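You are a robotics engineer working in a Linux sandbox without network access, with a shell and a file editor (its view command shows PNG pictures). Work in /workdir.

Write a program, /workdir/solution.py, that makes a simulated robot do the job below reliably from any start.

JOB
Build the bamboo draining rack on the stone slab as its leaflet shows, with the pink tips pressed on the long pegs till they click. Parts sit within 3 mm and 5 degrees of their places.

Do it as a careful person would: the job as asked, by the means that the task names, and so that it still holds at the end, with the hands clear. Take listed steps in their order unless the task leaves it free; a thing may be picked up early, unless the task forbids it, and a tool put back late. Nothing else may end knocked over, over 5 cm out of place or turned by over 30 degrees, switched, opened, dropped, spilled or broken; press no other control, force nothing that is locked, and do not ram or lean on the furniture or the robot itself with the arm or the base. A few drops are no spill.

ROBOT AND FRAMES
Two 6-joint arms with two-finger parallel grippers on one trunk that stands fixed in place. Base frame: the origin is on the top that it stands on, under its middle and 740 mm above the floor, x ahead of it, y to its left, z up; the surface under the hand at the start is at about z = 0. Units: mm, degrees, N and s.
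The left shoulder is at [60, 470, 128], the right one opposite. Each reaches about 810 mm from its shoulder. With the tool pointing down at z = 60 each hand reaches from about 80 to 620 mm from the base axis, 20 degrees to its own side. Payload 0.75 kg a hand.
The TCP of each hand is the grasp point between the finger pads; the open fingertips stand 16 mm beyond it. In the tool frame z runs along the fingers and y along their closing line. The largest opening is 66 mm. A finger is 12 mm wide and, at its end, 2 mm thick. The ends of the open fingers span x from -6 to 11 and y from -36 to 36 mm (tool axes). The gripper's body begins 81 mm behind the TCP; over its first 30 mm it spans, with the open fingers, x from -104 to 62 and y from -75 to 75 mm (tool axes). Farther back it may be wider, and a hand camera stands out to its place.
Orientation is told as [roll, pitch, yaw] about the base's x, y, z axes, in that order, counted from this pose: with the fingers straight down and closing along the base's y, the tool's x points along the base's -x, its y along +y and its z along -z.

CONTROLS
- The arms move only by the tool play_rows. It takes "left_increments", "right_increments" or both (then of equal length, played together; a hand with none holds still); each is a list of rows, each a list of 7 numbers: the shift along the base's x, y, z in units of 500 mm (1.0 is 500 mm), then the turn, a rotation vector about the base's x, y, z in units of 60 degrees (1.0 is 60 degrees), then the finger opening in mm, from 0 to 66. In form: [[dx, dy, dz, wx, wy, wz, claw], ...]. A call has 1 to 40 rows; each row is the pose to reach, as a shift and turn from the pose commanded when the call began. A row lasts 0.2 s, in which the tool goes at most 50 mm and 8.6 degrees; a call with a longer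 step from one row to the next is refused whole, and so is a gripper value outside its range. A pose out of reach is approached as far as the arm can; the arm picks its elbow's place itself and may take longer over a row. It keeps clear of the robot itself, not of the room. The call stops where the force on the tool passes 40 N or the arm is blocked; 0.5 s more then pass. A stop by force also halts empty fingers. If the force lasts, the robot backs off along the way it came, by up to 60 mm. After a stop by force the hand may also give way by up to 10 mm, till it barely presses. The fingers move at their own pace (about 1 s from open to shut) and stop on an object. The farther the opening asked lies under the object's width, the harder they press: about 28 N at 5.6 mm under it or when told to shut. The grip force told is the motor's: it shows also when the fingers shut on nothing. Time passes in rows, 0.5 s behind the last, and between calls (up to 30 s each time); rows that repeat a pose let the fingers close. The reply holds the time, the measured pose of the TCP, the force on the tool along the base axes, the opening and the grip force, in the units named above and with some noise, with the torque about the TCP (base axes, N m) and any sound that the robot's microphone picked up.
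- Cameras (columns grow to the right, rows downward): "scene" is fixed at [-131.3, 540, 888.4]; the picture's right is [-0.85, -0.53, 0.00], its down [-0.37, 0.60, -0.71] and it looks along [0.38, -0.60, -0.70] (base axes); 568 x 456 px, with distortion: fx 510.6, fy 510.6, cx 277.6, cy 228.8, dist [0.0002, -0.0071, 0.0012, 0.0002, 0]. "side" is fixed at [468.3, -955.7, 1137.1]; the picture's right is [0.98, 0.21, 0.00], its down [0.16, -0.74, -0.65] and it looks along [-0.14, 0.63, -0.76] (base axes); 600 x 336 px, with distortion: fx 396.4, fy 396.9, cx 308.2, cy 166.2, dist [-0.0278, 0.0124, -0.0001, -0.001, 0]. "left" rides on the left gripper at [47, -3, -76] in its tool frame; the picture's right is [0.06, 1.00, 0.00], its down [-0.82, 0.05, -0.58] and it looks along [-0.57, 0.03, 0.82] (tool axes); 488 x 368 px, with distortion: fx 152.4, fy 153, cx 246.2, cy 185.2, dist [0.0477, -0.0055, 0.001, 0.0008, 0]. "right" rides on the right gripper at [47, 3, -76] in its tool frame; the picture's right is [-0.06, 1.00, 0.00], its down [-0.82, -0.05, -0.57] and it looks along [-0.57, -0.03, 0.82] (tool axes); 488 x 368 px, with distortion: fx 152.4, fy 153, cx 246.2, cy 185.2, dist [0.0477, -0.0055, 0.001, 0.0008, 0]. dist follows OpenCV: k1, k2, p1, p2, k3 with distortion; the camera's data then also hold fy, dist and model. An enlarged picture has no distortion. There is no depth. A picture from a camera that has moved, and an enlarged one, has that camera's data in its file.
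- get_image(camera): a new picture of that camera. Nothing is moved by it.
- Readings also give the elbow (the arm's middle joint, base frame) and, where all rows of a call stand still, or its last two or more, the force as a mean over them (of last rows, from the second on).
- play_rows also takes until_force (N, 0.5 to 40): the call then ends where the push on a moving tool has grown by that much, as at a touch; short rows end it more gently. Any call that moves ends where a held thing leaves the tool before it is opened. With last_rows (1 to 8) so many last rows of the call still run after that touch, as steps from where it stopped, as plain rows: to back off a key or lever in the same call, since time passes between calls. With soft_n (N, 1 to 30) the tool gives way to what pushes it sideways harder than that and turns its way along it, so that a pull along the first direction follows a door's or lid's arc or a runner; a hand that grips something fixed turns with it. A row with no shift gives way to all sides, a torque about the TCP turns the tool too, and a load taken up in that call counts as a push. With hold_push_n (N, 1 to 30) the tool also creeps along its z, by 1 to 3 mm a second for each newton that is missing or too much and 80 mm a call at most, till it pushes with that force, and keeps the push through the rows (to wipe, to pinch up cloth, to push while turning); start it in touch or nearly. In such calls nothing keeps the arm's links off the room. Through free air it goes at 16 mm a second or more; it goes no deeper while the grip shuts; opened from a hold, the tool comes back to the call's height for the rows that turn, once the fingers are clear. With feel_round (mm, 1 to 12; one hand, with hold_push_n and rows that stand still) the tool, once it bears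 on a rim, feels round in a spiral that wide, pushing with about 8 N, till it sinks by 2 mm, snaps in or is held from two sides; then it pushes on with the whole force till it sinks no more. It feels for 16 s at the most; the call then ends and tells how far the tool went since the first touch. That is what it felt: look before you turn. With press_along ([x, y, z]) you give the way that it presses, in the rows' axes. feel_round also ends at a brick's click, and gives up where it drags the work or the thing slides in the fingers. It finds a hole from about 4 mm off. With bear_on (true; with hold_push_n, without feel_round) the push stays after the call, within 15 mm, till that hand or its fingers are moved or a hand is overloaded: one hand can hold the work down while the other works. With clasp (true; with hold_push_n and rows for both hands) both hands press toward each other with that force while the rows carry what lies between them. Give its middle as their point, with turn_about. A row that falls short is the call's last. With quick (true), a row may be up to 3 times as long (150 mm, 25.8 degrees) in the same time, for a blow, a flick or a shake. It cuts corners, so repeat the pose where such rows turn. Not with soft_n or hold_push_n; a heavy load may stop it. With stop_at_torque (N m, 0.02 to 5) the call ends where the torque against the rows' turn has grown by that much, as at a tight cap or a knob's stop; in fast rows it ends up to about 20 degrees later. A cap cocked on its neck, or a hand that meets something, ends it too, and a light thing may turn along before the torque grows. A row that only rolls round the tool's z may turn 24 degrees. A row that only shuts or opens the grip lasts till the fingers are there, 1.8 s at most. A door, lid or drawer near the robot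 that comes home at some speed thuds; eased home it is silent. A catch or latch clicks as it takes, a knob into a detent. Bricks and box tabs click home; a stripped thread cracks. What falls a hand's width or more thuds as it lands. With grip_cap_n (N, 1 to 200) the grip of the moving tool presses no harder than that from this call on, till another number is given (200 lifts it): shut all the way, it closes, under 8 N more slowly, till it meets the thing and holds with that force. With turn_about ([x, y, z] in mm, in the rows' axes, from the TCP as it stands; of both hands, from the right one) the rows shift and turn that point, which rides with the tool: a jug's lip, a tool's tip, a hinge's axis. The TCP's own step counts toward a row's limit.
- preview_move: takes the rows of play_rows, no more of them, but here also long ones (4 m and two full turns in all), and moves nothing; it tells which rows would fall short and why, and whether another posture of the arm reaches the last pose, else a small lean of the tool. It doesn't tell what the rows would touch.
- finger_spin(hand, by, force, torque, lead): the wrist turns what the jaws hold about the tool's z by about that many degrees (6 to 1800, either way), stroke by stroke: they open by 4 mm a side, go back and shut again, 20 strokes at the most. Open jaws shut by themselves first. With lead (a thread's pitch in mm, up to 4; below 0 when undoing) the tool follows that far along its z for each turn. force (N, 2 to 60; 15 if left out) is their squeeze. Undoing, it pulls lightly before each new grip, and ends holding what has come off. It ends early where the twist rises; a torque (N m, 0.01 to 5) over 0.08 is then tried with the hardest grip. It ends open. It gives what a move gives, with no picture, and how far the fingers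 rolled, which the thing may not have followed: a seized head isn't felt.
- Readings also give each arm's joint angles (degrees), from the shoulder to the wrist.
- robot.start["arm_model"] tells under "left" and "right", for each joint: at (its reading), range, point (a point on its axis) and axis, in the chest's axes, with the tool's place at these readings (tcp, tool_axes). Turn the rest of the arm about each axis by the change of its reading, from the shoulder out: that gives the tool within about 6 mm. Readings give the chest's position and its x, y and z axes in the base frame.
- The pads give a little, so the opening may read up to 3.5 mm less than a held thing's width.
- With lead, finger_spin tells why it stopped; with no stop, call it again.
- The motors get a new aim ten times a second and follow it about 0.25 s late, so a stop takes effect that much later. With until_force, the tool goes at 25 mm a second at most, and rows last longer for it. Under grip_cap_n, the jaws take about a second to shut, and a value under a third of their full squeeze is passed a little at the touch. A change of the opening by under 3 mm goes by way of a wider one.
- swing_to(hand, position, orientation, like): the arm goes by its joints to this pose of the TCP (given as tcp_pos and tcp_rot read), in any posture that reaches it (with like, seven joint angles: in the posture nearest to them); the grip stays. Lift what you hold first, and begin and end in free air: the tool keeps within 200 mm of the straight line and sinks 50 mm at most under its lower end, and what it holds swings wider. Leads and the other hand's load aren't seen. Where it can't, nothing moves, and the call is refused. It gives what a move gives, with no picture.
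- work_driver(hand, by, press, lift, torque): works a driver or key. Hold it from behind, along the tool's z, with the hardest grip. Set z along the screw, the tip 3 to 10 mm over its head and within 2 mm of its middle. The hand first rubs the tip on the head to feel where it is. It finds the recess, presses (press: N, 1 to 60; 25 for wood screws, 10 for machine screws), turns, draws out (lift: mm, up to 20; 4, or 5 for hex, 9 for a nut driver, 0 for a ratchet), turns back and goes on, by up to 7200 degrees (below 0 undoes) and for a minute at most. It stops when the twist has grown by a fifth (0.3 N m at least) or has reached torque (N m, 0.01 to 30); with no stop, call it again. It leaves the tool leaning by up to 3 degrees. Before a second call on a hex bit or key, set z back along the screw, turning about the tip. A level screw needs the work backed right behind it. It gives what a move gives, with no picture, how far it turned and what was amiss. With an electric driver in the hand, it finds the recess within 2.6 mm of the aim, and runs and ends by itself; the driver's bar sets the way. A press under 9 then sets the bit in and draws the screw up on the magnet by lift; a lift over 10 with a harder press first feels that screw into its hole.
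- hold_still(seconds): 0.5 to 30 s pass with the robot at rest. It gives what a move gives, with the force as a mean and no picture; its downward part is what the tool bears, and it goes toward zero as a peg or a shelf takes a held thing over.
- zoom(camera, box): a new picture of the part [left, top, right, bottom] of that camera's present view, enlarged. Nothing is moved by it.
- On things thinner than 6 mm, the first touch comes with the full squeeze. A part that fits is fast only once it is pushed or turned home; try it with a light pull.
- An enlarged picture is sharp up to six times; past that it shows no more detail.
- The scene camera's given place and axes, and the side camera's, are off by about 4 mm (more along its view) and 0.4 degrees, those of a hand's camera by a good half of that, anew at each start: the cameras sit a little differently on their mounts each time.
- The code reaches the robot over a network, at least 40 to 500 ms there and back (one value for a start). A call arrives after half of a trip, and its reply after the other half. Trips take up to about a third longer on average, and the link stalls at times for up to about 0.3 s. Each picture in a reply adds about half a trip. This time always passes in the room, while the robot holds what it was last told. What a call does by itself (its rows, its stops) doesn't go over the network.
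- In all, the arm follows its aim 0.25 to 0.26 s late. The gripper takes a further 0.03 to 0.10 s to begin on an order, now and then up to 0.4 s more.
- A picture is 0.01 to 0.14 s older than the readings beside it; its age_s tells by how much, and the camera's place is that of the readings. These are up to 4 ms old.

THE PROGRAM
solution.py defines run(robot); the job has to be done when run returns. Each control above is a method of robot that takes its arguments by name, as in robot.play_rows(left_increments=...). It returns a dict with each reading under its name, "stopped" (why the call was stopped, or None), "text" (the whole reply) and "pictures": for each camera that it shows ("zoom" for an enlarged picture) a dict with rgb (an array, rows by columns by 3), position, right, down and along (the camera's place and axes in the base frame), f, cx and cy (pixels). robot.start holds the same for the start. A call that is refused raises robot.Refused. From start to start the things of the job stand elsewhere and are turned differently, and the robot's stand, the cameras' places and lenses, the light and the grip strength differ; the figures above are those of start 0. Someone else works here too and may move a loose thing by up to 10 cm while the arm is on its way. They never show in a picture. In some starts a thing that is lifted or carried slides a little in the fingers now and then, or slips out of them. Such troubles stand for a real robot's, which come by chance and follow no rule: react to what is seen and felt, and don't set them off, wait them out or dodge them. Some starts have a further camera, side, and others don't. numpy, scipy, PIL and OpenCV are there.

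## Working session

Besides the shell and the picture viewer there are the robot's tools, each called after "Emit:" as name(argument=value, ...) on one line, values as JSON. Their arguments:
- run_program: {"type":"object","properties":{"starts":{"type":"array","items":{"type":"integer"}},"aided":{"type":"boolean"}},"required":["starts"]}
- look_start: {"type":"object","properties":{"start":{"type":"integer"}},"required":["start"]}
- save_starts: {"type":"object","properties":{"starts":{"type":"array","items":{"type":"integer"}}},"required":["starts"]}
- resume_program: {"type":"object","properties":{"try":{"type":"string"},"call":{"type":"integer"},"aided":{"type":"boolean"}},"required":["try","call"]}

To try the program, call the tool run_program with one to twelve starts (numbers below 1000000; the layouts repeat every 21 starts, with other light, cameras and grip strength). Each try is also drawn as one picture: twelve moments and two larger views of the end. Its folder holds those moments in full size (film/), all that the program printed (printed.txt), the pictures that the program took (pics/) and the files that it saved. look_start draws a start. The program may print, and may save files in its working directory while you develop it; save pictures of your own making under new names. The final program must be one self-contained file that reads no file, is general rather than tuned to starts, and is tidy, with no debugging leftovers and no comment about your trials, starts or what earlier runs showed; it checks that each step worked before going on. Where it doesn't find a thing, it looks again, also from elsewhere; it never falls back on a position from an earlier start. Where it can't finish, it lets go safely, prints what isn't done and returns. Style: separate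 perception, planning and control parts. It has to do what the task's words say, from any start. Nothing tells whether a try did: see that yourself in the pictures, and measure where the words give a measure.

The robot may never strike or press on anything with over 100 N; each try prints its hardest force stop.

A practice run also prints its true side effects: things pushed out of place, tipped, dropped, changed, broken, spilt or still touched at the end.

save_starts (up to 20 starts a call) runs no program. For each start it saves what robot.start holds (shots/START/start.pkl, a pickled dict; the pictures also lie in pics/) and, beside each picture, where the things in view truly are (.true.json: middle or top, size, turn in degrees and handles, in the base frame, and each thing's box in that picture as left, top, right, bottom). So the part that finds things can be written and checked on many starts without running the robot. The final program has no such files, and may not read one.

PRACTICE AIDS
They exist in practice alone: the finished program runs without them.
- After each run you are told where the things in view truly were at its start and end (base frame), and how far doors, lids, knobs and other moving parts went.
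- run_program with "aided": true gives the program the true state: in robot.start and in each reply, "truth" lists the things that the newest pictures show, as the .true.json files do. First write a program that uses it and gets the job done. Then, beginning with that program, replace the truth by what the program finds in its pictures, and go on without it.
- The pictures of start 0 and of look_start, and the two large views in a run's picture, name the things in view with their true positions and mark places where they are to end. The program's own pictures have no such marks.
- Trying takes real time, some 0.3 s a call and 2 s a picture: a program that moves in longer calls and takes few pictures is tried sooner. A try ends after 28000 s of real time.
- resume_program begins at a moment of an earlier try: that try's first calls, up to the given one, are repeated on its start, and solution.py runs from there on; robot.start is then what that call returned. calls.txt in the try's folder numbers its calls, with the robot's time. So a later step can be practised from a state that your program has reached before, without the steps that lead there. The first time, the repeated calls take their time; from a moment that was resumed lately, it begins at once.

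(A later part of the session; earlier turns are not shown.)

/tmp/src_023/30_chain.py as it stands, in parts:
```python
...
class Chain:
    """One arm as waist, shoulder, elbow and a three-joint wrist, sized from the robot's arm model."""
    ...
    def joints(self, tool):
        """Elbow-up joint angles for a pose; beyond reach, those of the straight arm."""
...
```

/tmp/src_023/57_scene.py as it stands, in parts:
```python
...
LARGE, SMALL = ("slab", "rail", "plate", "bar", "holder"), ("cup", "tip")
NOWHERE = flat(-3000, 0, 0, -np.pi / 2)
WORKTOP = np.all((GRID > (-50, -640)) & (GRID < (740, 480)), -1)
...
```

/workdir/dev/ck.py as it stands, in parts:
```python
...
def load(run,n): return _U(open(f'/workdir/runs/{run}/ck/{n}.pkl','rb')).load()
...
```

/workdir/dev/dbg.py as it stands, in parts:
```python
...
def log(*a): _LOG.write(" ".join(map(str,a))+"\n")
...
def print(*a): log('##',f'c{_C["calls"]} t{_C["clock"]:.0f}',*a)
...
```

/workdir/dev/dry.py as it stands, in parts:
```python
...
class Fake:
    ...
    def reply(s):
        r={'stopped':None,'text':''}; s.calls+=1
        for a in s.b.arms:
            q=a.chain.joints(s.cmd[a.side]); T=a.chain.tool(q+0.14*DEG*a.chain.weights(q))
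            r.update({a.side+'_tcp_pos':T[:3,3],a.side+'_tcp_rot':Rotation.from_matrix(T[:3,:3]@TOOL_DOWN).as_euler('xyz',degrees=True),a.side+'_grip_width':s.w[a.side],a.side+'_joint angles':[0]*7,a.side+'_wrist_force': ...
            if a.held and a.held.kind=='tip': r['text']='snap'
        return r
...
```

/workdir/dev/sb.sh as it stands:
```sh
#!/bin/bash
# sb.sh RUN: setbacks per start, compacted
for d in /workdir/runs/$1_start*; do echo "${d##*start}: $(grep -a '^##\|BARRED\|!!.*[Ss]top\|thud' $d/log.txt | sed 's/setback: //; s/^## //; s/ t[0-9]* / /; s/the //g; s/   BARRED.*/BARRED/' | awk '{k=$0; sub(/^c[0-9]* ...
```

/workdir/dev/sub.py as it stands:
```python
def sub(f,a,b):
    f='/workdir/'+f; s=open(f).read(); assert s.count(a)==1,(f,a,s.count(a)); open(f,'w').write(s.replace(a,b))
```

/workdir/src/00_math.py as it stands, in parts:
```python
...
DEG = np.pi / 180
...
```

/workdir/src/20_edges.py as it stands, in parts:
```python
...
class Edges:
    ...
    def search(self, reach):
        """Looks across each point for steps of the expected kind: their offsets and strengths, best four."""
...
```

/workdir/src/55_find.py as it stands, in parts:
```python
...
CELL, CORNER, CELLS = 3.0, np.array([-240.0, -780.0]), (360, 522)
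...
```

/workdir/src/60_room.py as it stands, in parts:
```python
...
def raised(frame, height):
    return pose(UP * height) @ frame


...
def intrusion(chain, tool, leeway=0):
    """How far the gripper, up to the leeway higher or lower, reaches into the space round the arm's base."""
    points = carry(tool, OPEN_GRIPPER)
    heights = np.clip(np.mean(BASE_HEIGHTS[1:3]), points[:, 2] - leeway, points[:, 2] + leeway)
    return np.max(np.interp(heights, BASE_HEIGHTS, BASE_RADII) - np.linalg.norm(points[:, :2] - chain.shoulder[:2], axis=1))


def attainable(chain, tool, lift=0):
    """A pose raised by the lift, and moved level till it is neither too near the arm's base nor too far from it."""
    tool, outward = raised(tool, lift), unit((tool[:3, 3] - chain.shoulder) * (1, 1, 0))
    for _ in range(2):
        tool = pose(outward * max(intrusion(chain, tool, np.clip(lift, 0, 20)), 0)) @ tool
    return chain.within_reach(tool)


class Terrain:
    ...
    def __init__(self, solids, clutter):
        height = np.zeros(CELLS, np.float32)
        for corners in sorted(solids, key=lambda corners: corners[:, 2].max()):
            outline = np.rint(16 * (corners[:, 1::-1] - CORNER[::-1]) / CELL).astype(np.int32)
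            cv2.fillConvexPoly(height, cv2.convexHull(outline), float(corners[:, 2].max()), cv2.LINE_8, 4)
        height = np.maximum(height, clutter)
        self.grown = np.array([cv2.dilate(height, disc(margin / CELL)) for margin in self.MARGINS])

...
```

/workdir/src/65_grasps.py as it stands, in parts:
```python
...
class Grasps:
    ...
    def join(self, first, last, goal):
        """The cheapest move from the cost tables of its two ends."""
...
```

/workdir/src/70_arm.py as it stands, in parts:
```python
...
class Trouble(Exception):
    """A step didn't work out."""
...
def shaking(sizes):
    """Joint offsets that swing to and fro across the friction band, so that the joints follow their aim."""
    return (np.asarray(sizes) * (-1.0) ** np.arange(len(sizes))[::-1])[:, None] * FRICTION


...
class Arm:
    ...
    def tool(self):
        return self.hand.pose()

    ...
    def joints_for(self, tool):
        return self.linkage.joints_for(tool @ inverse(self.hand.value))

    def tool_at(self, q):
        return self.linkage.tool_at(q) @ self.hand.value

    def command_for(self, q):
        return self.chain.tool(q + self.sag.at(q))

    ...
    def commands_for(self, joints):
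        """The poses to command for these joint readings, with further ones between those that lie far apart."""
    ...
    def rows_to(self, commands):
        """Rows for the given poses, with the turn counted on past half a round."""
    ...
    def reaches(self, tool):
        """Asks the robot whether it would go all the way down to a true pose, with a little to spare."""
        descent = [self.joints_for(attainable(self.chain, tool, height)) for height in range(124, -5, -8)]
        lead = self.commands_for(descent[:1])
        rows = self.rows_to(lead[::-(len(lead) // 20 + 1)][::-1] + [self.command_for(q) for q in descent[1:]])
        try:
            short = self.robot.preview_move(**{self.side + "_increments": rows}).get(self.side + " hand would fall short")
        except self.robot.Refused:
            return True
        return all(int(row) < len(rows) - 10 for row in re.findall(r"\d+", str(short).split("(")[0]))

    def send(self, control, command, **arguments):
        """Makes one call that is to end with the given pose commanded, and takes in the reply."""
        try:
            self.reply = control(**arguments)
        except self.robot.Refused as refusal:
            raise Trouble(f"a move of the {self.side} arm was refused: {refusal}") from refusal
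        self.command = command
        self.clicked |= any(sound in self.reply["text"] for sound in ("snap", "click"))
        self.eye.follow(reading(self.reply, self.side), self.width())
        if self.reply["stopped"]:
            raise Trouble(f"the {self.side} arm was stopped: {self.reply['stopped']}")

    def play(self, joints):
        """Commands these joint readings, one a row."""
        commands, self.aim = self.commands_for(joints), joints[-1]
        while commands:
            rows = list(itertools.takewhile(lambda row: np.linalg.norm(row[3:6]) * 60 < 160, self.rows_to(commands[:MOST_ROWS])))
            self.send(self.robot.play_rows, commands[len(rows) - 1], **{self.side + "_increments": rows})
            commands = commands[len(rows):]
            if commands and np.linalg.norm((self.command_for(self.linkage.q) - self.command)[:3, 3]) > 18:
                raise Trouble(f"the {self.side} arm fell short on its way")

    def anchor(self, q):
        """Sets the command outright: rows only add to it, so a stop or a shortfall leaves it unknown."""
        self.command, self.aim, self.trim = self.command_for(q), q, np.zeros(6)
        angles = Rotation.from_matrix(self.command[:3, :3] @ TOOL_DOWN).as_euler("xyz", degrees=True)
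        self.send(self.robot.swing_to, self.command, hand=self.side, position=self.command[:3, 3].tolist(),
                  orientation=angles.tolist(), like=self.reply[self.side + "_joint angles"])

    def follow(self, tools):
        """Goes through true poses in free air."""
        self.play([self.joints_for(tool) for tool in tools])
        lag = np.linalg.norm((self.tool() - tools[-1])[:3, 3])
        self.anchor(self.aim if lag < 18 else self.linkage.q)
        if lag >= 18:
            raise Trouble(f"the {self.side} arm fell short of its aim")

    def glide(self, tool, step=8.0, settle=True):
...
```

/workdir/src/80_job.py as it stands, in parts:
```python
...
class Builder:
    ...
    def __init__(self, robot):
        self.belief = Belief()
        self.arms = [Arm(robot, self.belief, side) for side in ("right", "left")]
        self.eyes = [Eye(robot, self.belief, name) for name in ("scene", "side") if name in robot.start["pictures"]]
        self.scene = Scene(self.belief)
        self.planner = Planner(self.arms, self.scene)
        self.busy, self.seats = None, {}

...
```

```bash
cd /workdir; dev/sb.sh 028; for s in 12 17 18; do echo "--- $s"; tail -12 runs/028_start$s/log.txt | cut -c1-200; tail -8 runs/028_start$s/calls.txt | cut -c1-220; done
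```

```text
11: c212 bar doesn't go in; BARRED; c533 right arm doesn't get to its aim x2; BARRED; c557 right arm doesn't get to its aim
12: c17 giving up: right arm fell short of its aim
13: 
14: c448 tip doesn't go in x2
15:    !! 167 stopped in row 24 (right hand): held thing left tool; commanded pose is now measured one ['stopped in row 24 (right hand): held thing left tool; commanded pose is now measured one']; c167 right arm was stopped: stopped in row 24 (right hand): held thing left tool; commanded pose is now measured one; c289 giving up: a bar can't be found
16: 
17: c13 giving up: a move of right arm was refused: it found no way there; nothing moved
18: c17 giving up: right arm fell short of its aim
19: c227 right arm fell short on its way
9: 
--- 12
    look 12 r f152 0.0s ba9
   merit bar [270. 120.] [0.97 0.75]
    look 12 r f152 0.0s ba7
   merit bar [156. 180.] [0.79 0.71]
    look 15 r f152 0.1s sl9 ba0 ra8 ba8 ba8 ba7
    look 15 r f152 0.0s pl1
   merit plate [408. 168.] [0.1  0.24]
   !! 16 None ['right hand out of reach, approached as far as the arm can: row 2 (row 2: the arm would meet the other arm; short by 25.0 mm and 3.0 degrees)']
## c17 t23 giving up: the right arm fell short of its aim
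  recover w66.0 F[0. 1. 1.] off[ 0.  -0.1 -0. ]
   !! 19 None ['right hand out of reach, approached as far as the arm can: row 2 (row 2: the arm would meet the other arm; short by 28.0 mm and 4.0 degrees)']
  recover w66.0 F[ 0. -0. -0.] off[ 0.  -0.2 -0.1]
14 19.9 s swing_to
15 20.2 s get_image
16 22.2 s play_rows
17 23.2 s swing_to
18 24.2 s swing_to
19 25.4 s play_rows
20 26.6 s swing_to
21 27.6 s swing_to
--- 17
   merit bar [150.  18.] [0.88 0.85]
    look 12 r f152 0.0s ba7
   merit bar [276. 126.] [0.78 0.75]
    look 12 r f152 0.1s ba3
   merit bar [ 396. -354.] [ 0.01 -0.04]
    look 12 r f152 0.1s ba2
   merit bar [ 558. -240.] [ 0.19 -0.14]
   !! 13 None ['right hand out of reach, approached as far as the arm can: row 8 (row 8: the arm would meet the other arm; short by 6.0 mm and 1.0 degrees)']
## c13 t16 giving up: a move of the right arm was refused: it found no way there; nothing moved
  recover w65.9 F[-2. -4. -2.] off[-7.38 -8.03  1.37]
   !! 15 None ['right hand out of reach, approached as far as the arm can: row 2 (row 2: the arm would meet the other arm; short by 28.0 mm and 4.0 degrees)']
  recover w65.9 F[2. 1. 1.] off[ 0.2  -0.3   0.08]
10 12.8 s swing_to
11 12.9 s zoom
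12 13.0 s get_image
13 16.0 s play_rows
14 16.8 s swing_to
15 17.9 s play_rows
16 18.7 s swing_to
17 19.4 s swing_to
--- 18
    look 15 r f152 0.1s ra4 sl6 ba3 ba8 ba7
    look 15 r f152 0.1s ra5
   merit rail [396.  24.] [0.53 0.59]
    look 15 r f152 0.1s ra3
   merit rail [396.  24.] [0.33 0.4 ]
    look 15 r f152 0.0s ba8
   merit bar [306. 168.] [0.87 0.75]
   !! 16 None ['right hand out of reach, approached as far as the arm can: row 2 (row 2: the arm would meet the other arm; short by 18.0 mm and 2.0 degrees)', 'the left forearm leant on something, up 
## c17 t25 giving up: the right arm fell short of its aim
  recover w65.9 F[-1. -1. -0.] off[-0.59 -0.8   0.01]
   !! 19 None ['right hand out of reach, approached as far as the arm can: row 2 (row 2: the arm would meet the other arm; short by 17.0 mm and 2.0 degrees)']
  recover w65.9 F[-1. -2. -2.] off[-0.3  -1.   -0.09]
14 21.4 s swing_to
15 21.7 s get_image
16 24.0 s play_rows
17 24.9 s swing_to
18 25.9 s swing_to
19 27.2 s play_rows
20 28.2 s swing_to
21 29.2 s swing_to
```

```bash
cd /workdir && python3 - <<'E'
import pickle,numpy as np
for k in range(20):
    s=pickle.load(open(f'shots/{k}/start.pkl','rb'))
    print(k,np.round(s['left_tcp_pos']),np.round(s['left_tcp_rot']),np.round(s['right_tcp_pos']),np.round(s['right_tcp_rot']))
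E
grep -a "leant" runs/028*/log.txt | cut -c1-420
```

```text
0 [396. 470. 269.] [ 0.  1. -0.] [ 306. -411.  277.] [-0.  1.  0.]
1 [396. 470. 276.] [ 0.  1. -0.] [ 300. -348.  284.] [-0.  1.  0.]
2 [395. 471. 227.] [0. 1. 0.] [ 333. -424.  234.] [-0.  1.  0.]
3 [396. 471. 282.] [-0.  1. -0.] [ 309. -470.  290.] [-0.  1.  0.]
4 [394. 472. 202.] [0. 1. 0.] [ 271. -320.  342.] [-1.  1.  0.]
5 [396. 471. 255.] [ 0.  1. -0.] [ 316. -460.  262.] [0. 1. 0.]
6 [396. 469. 273.] [0. 1. 0.] [ 378. -420.  280.] [-0.  1.  0.]
7 [396. 469. 259.] [0. 1. 0.] [ 298. -406.  266.] [-0.  1.  0.]
8 [287.  -0. 208.] [ 1.  1. -0.] [ 364. -394.  232.] [-0.  1.  0.]
9 [395. 469. 237.] [0. 1. 0.] [ 282. -356.  243.] [-0.  1.  0.]
10 [396. 469. 271.] [0. 1. 0.] [ 330. -369.  278.] [-0.  1.  0.]
11 [396. 469. 264.] [ 0.  1. -0.] [ 271. -402.  270.] [-0.  1.  0.]
12 [287.  -4. 209.] [ 1.  1. -0.] [ 311. -426.  317.] [-0.  1. -0.]
13 [394. 469. 202.] [0. 1. 0.] [ 333. -389.  338.] [-0.  1.  0.]
14 [396. 471. 276.] [0. 1. 0.] [ 370. -461.  283.] [-0.  1.  0.]
15 [396. 470. 264.] [0. 1. 0.] [ 342. -427.  271.] [-0.  1.  0.]
16 [394. 469. 202.] [0. 1. 0.] [ 285. -348.  342.] [-0.  1.  0.]
17 [287.  -4. 209.] [ 1.  1. -0.] [ 280. -312.  333.] [-1.  1.  0.]
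18 [287.  -9. 209.] [ 1.  1. -0.] [ 291. -301.  339.] [-1.  1.  0.]
19 [395. 469. 239.] [0. 1. 0.] [ 314. -373.  246.] [-0.  1.  0.]
runs/028_start18/log.txt:   !! 16 None ['right hand out of reach, approached as far as the arm can: row 2 (row 2: the arm would meet the other arm; short by 18.0 mm and 2.0 degrees)', 'the left forearm leant on something, up to 5 N']
```

```bash
cd /workdir && for s in 9 11 13 14 15 16 19; do echo "== $s"; grep -a "SIGHT" runs/028_start$s/log.txt | python3 -c "
import sys,re,numpy as np
o=[]
for l in sys.stdin:
    v=np.array(re.findall(r'-?\d+\.?\d*',l.split('slid')[1]),float); w=l.split()
    m=float(w[-8] if False else re.search(r' (\d\.\d\d) slid',l).group(1))
    if np.abs(v[:3]).max()>1.3 or np.abs(v[3:]).max()>1.6 or m<.5: o.append(f'{w[0][-1]}{w[1]} {m} {v[[0,2,4]].round(1)}')
print('; '.join(o))"; done; awk '/^== checkpoint/{c=$3} {if(c>=140&&c<175)print}' runs/028_start15/log.txt | cut -c1-150 | head -30
```

```text
== 9
3rail 0.9 [-0.4 -0.6  2.2]; 3long 0.89 [ 0.  -1.5 -0.2]; 3short 1.0 [-0.3 -1.3  1.4]
== 11
3long 0.92 [ 0.7 -1.4 -0.1]; 3tip 0.96 [-1.1  1.5  0.7]; 3short 1.0 [ 0.3 -1.6  0. ]
== 13
3bar 0.9 [ 0.  -0.7 -2.7]; 3plate 0.97 [-1.3 -7.  -1. ]; 3long 0.94 [ 1.1 -2.2 -0.6]; 3long 0.9 [ 1.  -1.4 -0.3]; 3long 0.92 [ 0.9 -1.7 -0.3]; 3tip 0.9 [-0.8  1.3 -0. ]; 3short 1.0 [ 0.3 -2.1 -0.1]; 3short 0.91 [ 0.3 -1.5  0.5]
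== 14
3long 0.93 [ 3.  -4.1 -0.9]; 3long 0.9 [ 2.9 -4.1 -0.8]; 3long 0.87 [ 1.1 -2.4  0.3]; 3long 0.79 [ 2.6 -4.2 -0.7]; 3short 0.98 [ 1.5 -2.6  0.1]; 3short 1.0 [ 1.5 -2.1  0.2]; 3short 0.98 [ 1.  -2.8 -0.1]; 3short 0.88 [ 0.7 -1.8  0.3]; 2short 0.44 [ 0.2 -0.4 -0.4]; 3cup 0.41 [-0.   0.4  0. ]; 2cup 0.46 [-0.  0.  0.]
== 15
3rail 0.8 [ 1.4 -0.6 -0.2]
== 16
3long 0.88 [ 1.4 -0.9 -0. ]; 3short 1.0 [ 0.5 -1.3 -0. ]
== 19
3rail 1.0 [ 0.  -0.6  2.4]; 3long 0.84 [ 1.1 -2.4  0.8]; 3long 0.86 [-1.7  1.6  2. ]; 3short 0.99 [ 1.1 -2.   0. ]; 3short 0.99 [ 1.1 -2.   0. ]; 3short 0.9 [ 0.4 -1.5  0.4]
== checkpoint 158 bar
PICK c160 t259 right bar at [190.  41.   0.] cost 2.0 tilt 0 yaw 90 spin -180 aside 0
    look 163 r f152 0.1s sl9 ra9 ra9 ba9 ba9 ba8
    look 164 r f444 0.1s sl9 ra9 ba7
   glide w35.0 F[1. 1. 0.] off[0.4  0.73 1.12] dq [ 0.04  0.    0.22 -0.05 -0.09  0.19]
  held [0.03 0.   1.15 0.   0.03 0.  ] w19.1 F[-0. -1. -0.] off[0.08 0.03 1.11]
   !! 167 stopped in row 24 (right hand): the held thing left the tool; the commanded pose is now the measured one ['stopped in row 24 (right hand): t
## c167 t279 setback: the right arm was stopped: stopped in row 24 (right hand): the held thing left the tool; the commanded pose is now the measured 
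  recover w0.0 F[-2. -3. -1.] off[-28.47  44.34  -3.75]
SEEK bar [271.33 -45.34   0.  ] [([125.0, 136.0, 10.0], 156.0, 0), ([257.0, -24.0, 48.0], 132.0, 0), ([300.0, -134.0, 34.0], -90.0, 0), ([294.0, 128.0
    look 171 r f152 0.1s sl6 ra7 ra9 pl9 ba9 ba9 ba9 ba0
    look 172 r f462 0.2s sl5 ra7 ra9 ba9 ba7 ba0
    look 173 r f470 0.1s sl5 ra7 ra9 ba9 ba7 ba0
    look 173 r f152 0.0s 
   merit bar [252. -78.] [0. 0.]
    look 173 r f152 0.0s 
   merit bar [ 294. -126.] [0. 0.]
    look 173 r f152 0.1s ba4
   merit bar [264.   0.] [0.47 0.37]
    look 173 r f152 0.0s 
   merit bar [ 318. -132.] [0. 0.]
    look 173 r f152 0.1s ba4
   merit bar [354. -66.] [0.16 0.32]
    look 173 r f152 0.0s ba1
   merit bar [282.  18.] [0.18 0.03]
    look 173 r f152 0.0s 
   merit bar [354. -24.] [0. 0.]
    look 178 l f152 0.2s sl9 ra8 ra8 pl9 ba8 ba8 ba0 ho7 L4 L8 L9 L5 cu2
    look 179 l f465 0.2s sl9 ra8 ra9 ba8 ba9 ba0
    look 180 l f466 0.2s sl9 ra5 ra9 ba9 ba0
```

```bash
cd /workdir && cat > dev/f.sh <<'E'
f () { awk -v a=$3 -v b=$4 '/^== checkpoint/{c=$3} {if(c>=a&&c<b)print}' runs/$1_start$2/log.txt | grep -av "merit\|^    look" | cut -c1-${5:-150}; }
E
. dev/f.sh; f 028 11 195 235; echo; f 028 11 520 570 | head -50
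```

```text
== checkpoint 213 bar
   SIGHT3 bar 0.99 slid [ 0.05  0.01 -0.07 -0.22 -0.11  0.22]
 INSERT [-90.   0.  24.] stretch 0.94 w19.0 F[-3.  7. -0.] err[-0.21  2.29 36.26 -0.07  0.22  0.2 ]
   SIGHT2 bar 1.00 slid [ 0.01 -0.    0.04 -0.17 -0.01  0.03]
   glide w19.0 F[ 1. -4.  0.] err[ 1.25 -1.23 21.47 -0.52 -0.04  0.06] dq [-0.13  0.17  0.36  0.18 -0.02 -0.1 ]
   glide w19.0 F[-2.  7. -1.] err[-0.96  0.88 17.99  0.18  0.26  0.03] dq [-0.01  0.11  0.12  0.2  -0.49 -0.13]
   glide w19.0 F[ 0.  1. -1.] err[-0.7  -0.45 16.12 -0.21  0.07 -0.19] dq [ 0.02  0.16 -0.35  0.14  0.39 -0.09]
   lower 10.0 w19.0 F[-1.  3. -0.] err[-1.86 -0.79 11.6  -0.31  0.18 -0.33]
   lower 0 w19.0 F[0. 4. 2.] err[ 0.3  -0.64 -0.19 -0.14 -0.2  -0.13]
  inserted True w19.0 F[0. 4. 2.] err[ 0.3  -0.64 -0.19 -0.14 -0.2  -0.13]
  released
  RESULT bar [ 0.37 -0.49 -0.27 -0.36  0.41  0.02] true-belief [-4.42 -1.58] z[24.0, 44.0]
== checkpoint 233 bar
PICK c235 t396 left bar at [284. 174.  -0.] cost 1.2 tilt 0 yaw -84 spin 180 aside 0
   glide w39.9 F[ 2. -1. -0.] off[ 0.63 -0.67 -0.2 ] dq [ 0.   -0.05  0.03 -0.04  0.24 -0.02]
  held [-0.31 -0.   -0.19 -0.   -0.12 -0.  ] w19.1 F[ 0. -1. -0.] off[-0.25  0.25 -0.23]
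   SIGHT3 bar 0.97 slid [ 0.1  -0.05 -0.32 -0.11 -0.17 -0.08]
 INSERT [-135.    0.   24.] stretch 0.91 w19.1 F[ 2. -1.  0.] err[-0.63  1.56 37.93  0.57  0.46 -0.02]
   SIGHT2 bar 0.98 slid [ 0.02 -0.    0.07 -0.14 -0.1  -0.01]
   glide w19.1 F[ 1. -1.  1.] err[-0.42  1.29 20.07  0.05  0.18 -0.21] dq [ 0.1  -0.09  0.56 -0.15 -0.34 -0.08]
   glide w19.1 F[-2.  2. -0.] err[ 0.67 -0.83 16.33 -0.25 -0.11 -0.04] dq [ 0.03 -0.01 -0.02 -0.04 -0.25  0.01]
   lower 10.0 w19.1 F[ 2. -3. -1.] err[ 0.22 -0.05  6.86 -0.05 -0.03 -0.07]
   lower 0 w19.1 F[-3.  3. -2.] err[ 1.12 -0.57 -0.41 -0.04  0.06 -0.21]
  inserted True w19.1 F[-3.  3. -2.] err[ 1.12 -0.57 -0.41 -0.04  0.06 -0.21]
  released
  RESULT bar [ 0.19 -0.85  0.38 -0.95  0.52 -0.11] true-belief [-4.65 -0.68] z[24.0, 44.0]

== checkpoint 521 tip
   BARRED right [  59.25 -341.72   13.07] ["row 23, 24 (row 23: the arm would meet the robot's body; short by 8.0 mm and 0.0 degrees; another posture 
PICK c525 t937 right tip at [  78. -355.   -0.] cost 8.0 tilt 40 yaw 75 spin 105 aside 10
   !! 530 None ["right hand out of reach, approached as far as the arm can: row 1 (row 1: the arm would meet the robot's body; short by 8.0 mm and 1.0
   glide w47.1 F[ 0.  0. -0.] off[ 0.75  3.04 21.39] dq [ 0.08  3.67  1.65 -0.11 -5.01 -0.15]
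   !! 531 None ["right hand out of reach, approached as far as the arm can: row 1 (row 1: the arm would meet the robot's body; short by 13.0 mm and 1.
   glide w47.1 F[-0.  1.  0.] off[ 0.75  2.94 21.39] dq [ 0.08  3.68  1.63 -0.11 -5.   -0.15]
   !! 532 None ["right hand out of reach, approached as far as the arm can: row 1 (row 1: the arm would meet the robot's body; short by 13.0 mm and 1.
   glide w47.1 F[1. 1. 0.] off[ 0.76  2.84 21.39] dq [ 0.09  3.7   1.61 -0.1  -5.   -0.14]
   !! 533 None ["right hand out of reach, approached as far as the arm can: row 1 (row 1: the arm would meet the robot's body; short by 14.0 mm and 1.
   glide w47.1 F[1. 1. 0.] off[ 0.65  2.74 21.29] dq [ 0.07  3.7   1.58 -0.11 -4.97 -0.15]
## c533 t950 setback: the right arm doesn't get to its aim
  recover w47.1 F[1. 1. 0.] off[ 0.65  2.74 21.29]
== checkpoint 534 tip
PICK c536 t950 right tip at [  79. -355.   -0.] cost 12.4 tilt 40 yaw 75 spin 120 aside -10
   !! 541 None ["right hand out of reach, approached as far as the arm can: row 1 (row 1: the arm would meet the robot's body; short by 4.0 mm and 0.0
   glide w57.0 F[0. 1. 2.] off[ 1.74  2.69 35.86] dq [ 0.12  6.97  1.9   0.3  -8.13 -0.36]
   !! 542 None ["right hand out of reach, approached as far as the arm can: row 1 (row 1: the arm would meet the robot's body; short by 22.0 mm and 1.
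   glide w57.0 F[ 0.  2. -1.] off[ 2.08  0.96 38.24] dq [ 0.16  7.4   1.84  0.45 -8.8  -0.05]
   !! 543 None ["right hand out of reach, approached as far as the arm can: row 1 (row 1: the arm would meet the robot's body; short by 31.0 mm and 1.
   glide w57.0 F[-1.  2. -2.] off[ 2.07  0.86 38.24] dq [ 0.17  7.41  1.82  0.45 -8.79 -0.05]
   !! 544 None ["right hand out of reach, approached as far as the arm can: row 1 (row 1: the arm would meet the robot's body; short by 28.0 mm and 1.
   glide w57.0 F[ 0.  1. -2.] off[ 2.08  0.76 38.24] dq [ 0.17  7.43  1.8   0.46 -8.79 -0.05]
## c544 t968 setback: the right arm doesn't get to its aim
  recover w57.0 F[ 0.  1. -2.] off[ 2.08  0.76 38.24]
== checkpoint 545 tip
   BARRED right [ 100.33 -347.71   13.07] ["row 16 (row 16: the arm would meet the robot's body; short by 3.0 mm and 0.0 degrees; another posture of t
PICK c549 t969 right tip at [  79. -355.    0.] cost 15.4 tilt 40 yaw 75 spin 120 aside -10
   !! 554 None ["right hand out of reach, approached as far as the arm can: row 1 (row 1: the arm would meet the robot's body; short by 4.0 mm and 0.0
   glide w57.0 F[-0.  2.  2.] off[ 2.23  2.2  35.94] dq [-0.04  7.01  1.85  0.57 -8.16 -0.21]
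   !! 555 None ["right hand out of reach, approached as far as the arm can: row 1 (row 1: the arm would meet the robot's body; short by 22.0 mm and 1.
   glide w57.0 F[-0.  3. -2.] off[ 2.24  0.98 36.82] dq [-0.04  7.19  1.75  0.63 -8.44 -0.22]
   !! 556 None ["right hand out of reach, approached as far as the arm can: row 1 (row 1: the arm would meet the robot's body; short by 28.0 mm and 1.
   glide w57.0 F[ 0.  2. -1.] off[ 2.24  0.87 36.81] dq [-0.03  7.12  1.77  0.63 -8.49 -0.2 ]
   !! 557 None ["right hand out of reach, approached as far as the arm can: row 1 (row 1: the arm would meet the robot's body; short by 29.0 mm and 1.
   glide w57.0 F[-1.  1. -2.] off[ 2.24  0.77 36.91] dq [-0.02  7.15  1.75  0.63 -8.51 -0.2 ]
## c557 t996 setback: the right arm doesn't get to its aim
  recover w57.0 F[-1.  1. -2.] off[ 2.24  0.77 36.91]
== checkpoint 558 tip
PICK c560 t997 right tip at [  79. -355.    0.] cost 18.1 tilt 40 yaw 75 spin 105 aside -10
   glide w56.5 F[-3. -2.  4.] off[-0.83 -0.11  1.13] dq [-0.01  0.27 -0.03 -0.23 -0.23 -0.08]
  held [-0.75 10.03  0.75  0.1   0.11 -0.11] w16.1 F[ 0. -0.  4.] off[-0.33  0.11  1.14]
   SIGHT3 tip 0.91 slid [-0.09  0.    0.55  0.01  0.29  0.01]
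 INSERT [  0.    0.  116.2] stretch 0.65 w16.1 F[-1. -1. -0.] err[ 1.3   1.71 26.98  0.23 -0.28 -0.07]
   SIGHT2 tip 0.83 slid [ 0.05  0.04 -0.04  0.01 -0.12  0.04]
   glide w16.1 F[ 0.  1. -0.] err[ 0.61 -0.89 14.55 -0.29  0.01  0.03] dq [-0.09  0.08  0.13  0.06  0.07 -0.13]
   glide w16.1 F[ 0. -1. -1.] err[0.58 0.95 9.69 0.28 0.4  0.13] dq [-0.23 -0.03 -0.22  0.79 -0.06 -0.5 ]
   glide w16.1 F[1. 2. 0.] err[ 1.13 -1.29 12.44 -0.4  -0.24  0.12] dq [-0.02  0.02  0.05 -0.44  0.35  0.25]
   glide w16.1 F[ 0.  2. -0.] err[ 0.03 -0.69 12.04 -0.01 -0.06  0.06] dq [ 0.04 -0.06  0.23 -0.28 -0.13  0.31]
   lower 4.799999999999997 w16.1 F[ 0. -0.  1.] err[-1.71  0.56  6.81 -0.02  0.19 -0.  ]
```

```bash
cd /workdir && . dev/f.sh; f 028 11 180 200 | tail -14; echo; f 028 14 425 470 | cut -c1-140 | head -42; echo; f 028 19 200 228 230 | tail -5
```

```text
PICK c192 t324 left bar at [179. 228.  -0.] cost 2.9 tilt 15 yaw -61 spin 0 aside 0
   glide w40.2 F[ 0. -2. -1.] off[ 0.43 -0.85  0.11] dq [ 0.08 -0.16  0.22 -0.24 -0.09  0.5 ]
  held [ 1.64  0.   -0.39  0.    0.17  0.  ] w19.0 F[ 2. -1.  2.] off[ 0.89 -1.37  0.03]
   SIGHT3 bar 1.00 slid [ 0.49  0.03  0.36 -0.31 -0.01 -0.18]
 INSERT [-90.   0.  24.] stretch 0.93 w19.0 F[-3.  7. -1.] err[ 0.67  2.5  34.15 -0.13  0.37 -0.03]
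   SIGHT2 bar 1.00 slid [-0.03  0.01  0.05 -0.15 -0.11  0.05]
   glide w19.0 F[-2.  6. -0.] err[-0.25  1.42 17.5   0.15  0.32  0.08] dq [-0.12  0.07 -0.18  0.25 -0.14 -0.11]
   glide w19.0 F[ 2. -6.  1.] err[ 0.39  0.99  9.94  0.37  0.33 -0.2 ] dq [-0.14 -0.51 -0.26  0.17  0.38 -0.28]
   glide w19.0 F[ 2. -3.  0.] err[-0.24  0.1  16.66 -0.03  0.23  0.02] dq [-0.07 -0.01  0.09  0.24 -0.13 -0.12]
   lower 10.0 w19.0 F[-1.  3.  0.] err[-0.81  1.17 13.56 -0.04  0.24  0.3 ]
   feel w19.0 F[-1.  5. -1.] err[-0.62  3.63 13.27  0.44  0.04  0.31]
  inserted False w19.0 F[-1.  5. -1.] err[-0.62  3.63 13.27  0.44  0.04  0.31]
## c212 t366 setback: the bar doesn't go in
  recover w19.0 F[-1.  5. -1.] err[-0.62  3.63 13.27  0.44  0.04  0.31]

== checkpoint 449 tip
   SIGHT3 tip 0.90 slid [-0.15  0.01  0.21  0.    0.33 -0.  ]
 INSERT [  0.    0.  116.2] stretch 0.93 w16.0 F[-4. -5. -2.] err[-1.6   2.35 30.17 -0.11 -0.07  0.22]
   SIGHT2 tip 0.89 slid [-0.01  0.    0.03  0.01  0.02 -0.  ]
   glide w16.0 F[3. 4. 1.] err[ 1.21  0.97 12.88 -0.01 -0.3  -0.05] dq [-0.11 -0.01 -0.03  0.01  0.34 -0.14]
   glide w16.0 F[-2. -3. -1.] err[-1.37 -0.01 10.59 -0.09  0.4   0.11] dq [-0.02 -0.03 -0.01  0.12 -0.35  0.06]
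   glide w16.0 F[ 0. -1.  0.] err[ 1.53  0.28 11.74  0.07 -0.18 -0.09] dq [-0.02 -0.22  0.42 -0.05 -0.02 -0.12]
   glide w16.0 F[-1. -2. -2.] err[ 0.02 -0.07 10.21 -0.01  0.11 -0.09] dq [-0.01 -0.1  -0.02  0.05  0.02 -0.1 ]
   lower 4.799999999999997 w16.0 F[1. 0. 0.] err[ 0.06 -0.23  7.45 -0.07 -0.43  0.12]
   feel w16.0 F[1. 1. 2.] err[ 0.61  1.89  4.86  0.46 -0.18 -0.12]
   lower 0 w16.0 F[-4. -5.  1.] err[ 0.62  0.34  4.74 -0.01 -0.31  0.24]
   press w16.0 F[0. 1. 6.] err[ 0.93  0.82  1.86  0.16 -0.57  0.05] [-0.01  1.08  0.31 -0.28  0.75  0.11]
   !! 468 None ['heard: snap']
   press w16.0 F[ 3.  4. 11.] err[ 1.43  1.08 -0.16  0.05 -0.5  -0.18] [-0.12  1.31  0.51 -0.08  1.09 -0.23]
  inserted True w16.0 F[ 3.  4. 11.] err[ 1.43  1.08 -0.16  0.05 -0.5  -0.18]
  released
  RESULT tip [ 0.17  0.31 -0.31 -0.01 -0.55 -0.2 ] 

   glide w40.0 F[ 1.  0. -0.] off[ 0.38 -0.03  0.45] dq [-0.03  0.03  0.09  0.31 -0.18 -0.22]
  held [-0.19  0.    0.5   0.    0.08 -0.  ] w19.1 F[-1. -0.  0.] off[0.07 0.06 0.54]
   !! 227 None ['right hand out of reach, approached as far as the arm can: row 31 (row 31: joint 5 at its end (1 is at the shoulder); short by 2.0 mm and 3.0 degrees)']
## c227 t383 setback: the right arm fell short on its way
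  recover w19.1 F[1. 7. 5.] off[-27.86 -76.51 286.84]
```

```bash
cd /workdir && . dev/f.sh; f 028 14 400 449 | cut -c1-130 | tail -32; echo; f 028 19 215 240 150 | grep -a "PICK\|INSERT\|##"; python3 - <<'E'
exec(open('/workdir/dev/lib.py').read())
s=pickle.load(open('shots/0/start.pkl','rb')); c=Chain(s['arm_model']['right'],np.array(s['chest position'])); print(c.limits/DEG, c.upper,c.fore,c.hand)
E
```

```text
== checkpoint 424 tip
PICK c426 t727 right tip at [ 489. -410.   -0.] cost 1.7 tilt 18 yaw 15 spin 0 aside -0
   glide w36.8 F[ 3.  0. -0.] off[ 2.19 -0.63  1.41] dq [ 0.16 -0.08  0.44 -0.14 -0.21  0.31]
   glide w36.8 F[-0. -0. -1.] off[-1.84 -1.79 -1.99] dq [ 0.12 -0.02 -0.4   0.31  0.19 -0.37]
   glide w36.8 F[-0.  0. -0.] off[-0.73  1.12  0.35] dq [-0.11  0.1  -0.06 -0.19 -0.11 -0.09]
  held [ 0.49 -0.    0.73 -0.04  0.15 -0.12] w16.0 F[1. 0. 0.] off[-0.03  1.11  0.86]
   SIGHT3 tip 0.87 slid [-0.36 -0.01  0.61  0.02  1.24 -0.01]
 INSERT [  0.    0.  116.2] stretch 0.92 w16.0 F[-1. -0.  1.] err[-0.08 -0.89 31.28  0.09 -0.54 -0.03]
   SIGHT2 tip 0.90 slid [-0.1   0.01  0.13  0.01  0.28 -0.  ]
   glide w16.0 F[ 0.  0. -0.] err[-0.46  0.27 14.77  0.04 -0.25  0.21] dq [-0.01  0.32 -0.2  -0.06  0.13  0.2 ]
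   glide w16.0 F[-2. -1. -0.] err[-1.25 -0.71 12.4  -0.1  -0.04 -0.01] dq [ 0.01  0.36 -0.39  0.1   0.06  0.01]
   glide w16.0 F[-4. -6. -2.] err[ 0.11 -0.65 13.51 -0.07 -0.14  0.1 ] dq [ 0.05  0.11  0.21  0.05 -0.2   0.15]
   lower 4.799999999999997 w16.0 F[-2. -2.  2.] err[ 1.72 -1.83  9.74 -0.03 -0.66  0.04]
   feel w16.0 F[-3. -5.  3.] err[ 0.28  3.61  9.85  0.4  -0.42  0.09]
  inserted False w16.0 F[-3. -5.  3.] err[ 0.28  3.61  9.85  0.4  -0.42  0.09]
## c448 t778 setback: the tip doesn't go in
  recover w16.0 F[-3. -5.  3.] err[ 0.28  3.61  9.85  0.4  -0.42  0.09]

PICK c219 t358 right bar at [ 92. -11.   0.] cost 9.7 tilt 15 yaw -88 spin 0 aside 0
## c227 t383 setback: the right arm fell short on its way
[[-174.99  175.01]
 [-182.8    -8.8 ]
 [  -9.2   166.8 ]
 [-175.01  174.99]
 [-105.04  125.96]
 [-174.94  175.06]] 305.9385232362868 300.00243332346486 199.7354750663988
```

```bash
cd /workdir && grep -ac "out of reach" runs/028*/log.txt | tr '\n' ' '; python3 - <<'E'
exec(open('dev/sub.py').read())
f='src/70_arm.py'
sub(f,'''        descent = [self.joints_for(attainable(self.chain, tool, height)) for height in range(124, -5, -8)]
        lead = self.commands_for(descent[:1])
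        rows = self.rows_to(lead[::-(len(lead) // 20 + 1)][::-1] + [self.command_for(q) for q in descent[1:]])
''','''        above = [self.joints_for(attainable(self.chain, tool, height)) for height in range(124, 39, -12)]
        last = [self.joints_for(raised(tool, height)) for height in range(24, -5, -4)] + shaking([1.8] * 8)
        lead = self.commands_for(above[:1])
        rows = self.rows_to(lead[::-(len(lead) // 20 + 1)][::-1] + [self.command_for(q) for q in above[1:] + list(last)])
''')
sub(f,'''        if self.reply["stopped"]:
            raise Trouble(f"the {self.side} arm was stopped: {self.reply['stopped']}")
''','''        if self.reply["stopped"]:
            raise Trouble(f"the {self.side} arm was stopped: {self.reply['stopped']}")
        if "out of reach" in self.reply["text"]:
            raise Trouble(f"the {self.side} arm fell short on its way")
''')
sub(f,'''        commands, self.aim = self.commands_for(joints), joints[-1]
''','''        joints = np.clip(joints, *(self.chain.limits + (2 * DEG, -2 * DEG)).T)
        commands, self.aim = self.commands_for(joints), joints[-1]
''')
sub(f,'''            commands = commands[len(rows):]
            if commands and np.linalg.norm((self.command_for(self.linkage.q) - self.command)[:3, 3]) > 18:
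                raise Trouble(f"the {self.side} arm fell short on its way")
''','''            commands = commands[len(rows):]
''')
sub(f,'''        lag = np.linalg.norm((self.tool() - tools[-1])[:3, 3])
        self.anchor(self.aim if lag < 18 else self.linkage.q)
        if lag >= 18:
            raise Trouble(f"the {self.side} arm fell short of its aim")
''','''        if np.linalg.norm((self.tool() - self.tool_at(self.aim))[:3, 3]) > 18:
            raise Trouble(f"the {self.side} arm fell short of its aim")
        self.anchor(self.aim)
''')
sub('src/60_room.py','max(intrusion(chain, tool, np.clip(lift, 0, 20)), 0)','max(intrusion(chain, tool, np.clip(lift, 0, 20)) + 8, 0)')
sub('src/57_scene.py','np.zeros(CELLS, np.float32)','np.full(CELLS, UNSEEN_HEIGHT, np.float32)')
sub('src/57_scene.py','NOWHERE = ','UNSEEN_HEIGHT = 245\nNOWHERE = ')
sub('src/80_job.py','self.busy, self.seats = None, {}','self.busy, self.seats = self.arms[1], {}')
E
grep -n "def carve" -A45 src/55_find.py; sed -n 1,21p src/55_find.py; grep -n "busy" /tmp/src_023/80_job.py | head; grep -n "def survey" -A8 /tmp/src_023/80_job.py
```

```text
runs/028_start11/log.txt:12 runs/028_start12/log.txt:2 runs/028_start13/log.txt:0 runs/028_start14/log.txt:0 runs/028_start15/log.txt:0 runs/028_start16/log.txt:0 runs/028_start17/log.txt:2 runs/028_start18/log.txt:2 runs/028_start19/log.txt:1 runs/028_start9/log.txt:0 228:def carve(views, things):
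229-    """The height of what is neither table nor a known thing: space that no view sees through."""
230-    levels = np.r_[8:100:12, 110:290:20]
231-    points = np.stack(np.broadcast_arrays(*np.moveaxis(GRID[1::3, 1::3, None], -1, 0), levels), -1).reshape(-1, len(levels), 3)
232-    free, blocked = np.zeros(points.shape[:2], bool), np.zeros(points.shape[:2], bool)
233-    for view in views:
234-        depth, borne_out = view.silhouettes(things)
235-        bare = cv2.medianBlur((view.materials[TABLE] > 0.5).astype(np.uint8), 3)
236-        bare = cv2.erode(cv2.morphologyEx(borne_out | bare, cv2.MORPH_OPEN, disc(4)), disc(1))
237-        pixels, shown = view.pixels(points)
238-        x, y = np.moveaxis(np.clip(np.rint(pixels), 0, view.picture.size - 1).astype(int), -1, 0)
239-        behind = (depth[y, x] > 0) & (np.linalg.norm(points - view.camera()[:3, 3], axis=-1) > depth[y, x])
240-        free |= shown & (bare[y, x] > 0) & ~behind
241-        blocked |= shown & (bare[y, x] == 0) & (depth[y, x] == 0)
242-    standing = np.logical_and.accumulate(blocked & ~free, axis=1).sum(1)
243-    heights = np.r_[0, levels + np.gradient(levels) / 2][standing].reshape(CELLS[0] // 3, -1)
244-    return lean_leaflets(np.kron(heights, np.ones((3, 3))), views)
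245-
246-
247-def lean_leaflets(heights, views):
248-    """Views from the front can't see through the space over a sheet that leans back; this clears it."""
249-    paper = smoothed(fused(views, lambda view: view.materials[WHITE], 10), 75) > 0.3
250-    solid = cv2.morphologyEx((heights > 0).astype(np.uint8), cv2.MORPH_CLOSE, np.ones((1, 13), np.uint8))
251-    solid &= cv2.dilate(paper.astype(np.uint8), disc(45 / CELL))
252-    sheet = cv2.morphologyEx(solid, cv2.MORPH_OPEN, np.ones((25, 45), np.uint8))
253-    sheet = (cv2.dilate(sheet, np.ones((13, 7), np.uint8)) & solid) > 0
254-    count = np.cumsum(sheet, 0)
255-    behind = (count - np.maximum.accumulate(np.where(sheet, 0, count), 0)) * CELL
256-    return np.where(sheet, np.minimum(10 + LEAFLET_SLOPE * behind, 260), heights).astype(np.float32)

# ======================================================================== perception: finding things

CELL, CORNER, CELLS = 3.0, np.array([-240.0, -780.0]), (360, 522)
LEAFLET_SLOPE = 1.5
GRID = np.moveaxis(np.mgrid[:CELLS[0], :CELLS[1]], 0, -1) * CELL + CORNER


def cells_of(points):
    index = np.clip(np.rint((points[..., :2] - CORNER) / CELL).astype(int), 0, np.array(CELLS) - 1)
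    return index[..., 0], index[..., 1]


def ramp(value, start, end):
    return np.clip((value - start) / (end - start), 0, 1)


def disc(radius):
    return cv2.getStructuringElement(cv2.MORPH_ELLIPSE, (2 * int(radius) + 1,) * 2)


24:        self.busy, self.seats = None, {}
29:        if self.busy not in (None, arm):
30:            self.park(self.busy)
31:        self.busy = arm
41:        self.busy = None
72:        if self.busy is not arm or np.linalg.norm(arm.tool()[:3, 3] - tool[:3, 3]) > 60:
253:        """Takes the strain out of the busy arm and notes a part that has left its fingers."""
254:        arm = self.busy
299:        self.park(self.busy)
76:    def survey(self):
77-        views = self.tour()
78-        self.scene.review(views)
79-        views += [self.scene.view(eye, eye.wide) for eye in self.eyes]
80-        for swing in (-9, 9, None):
81-            self.scene.clutter = carve(views, self.belief.things)
82-            self.scene.discover(SMALL, views, self.inspect)
83-            if swing is None or not self.scene.missing(COUNTS):
84-                break
```

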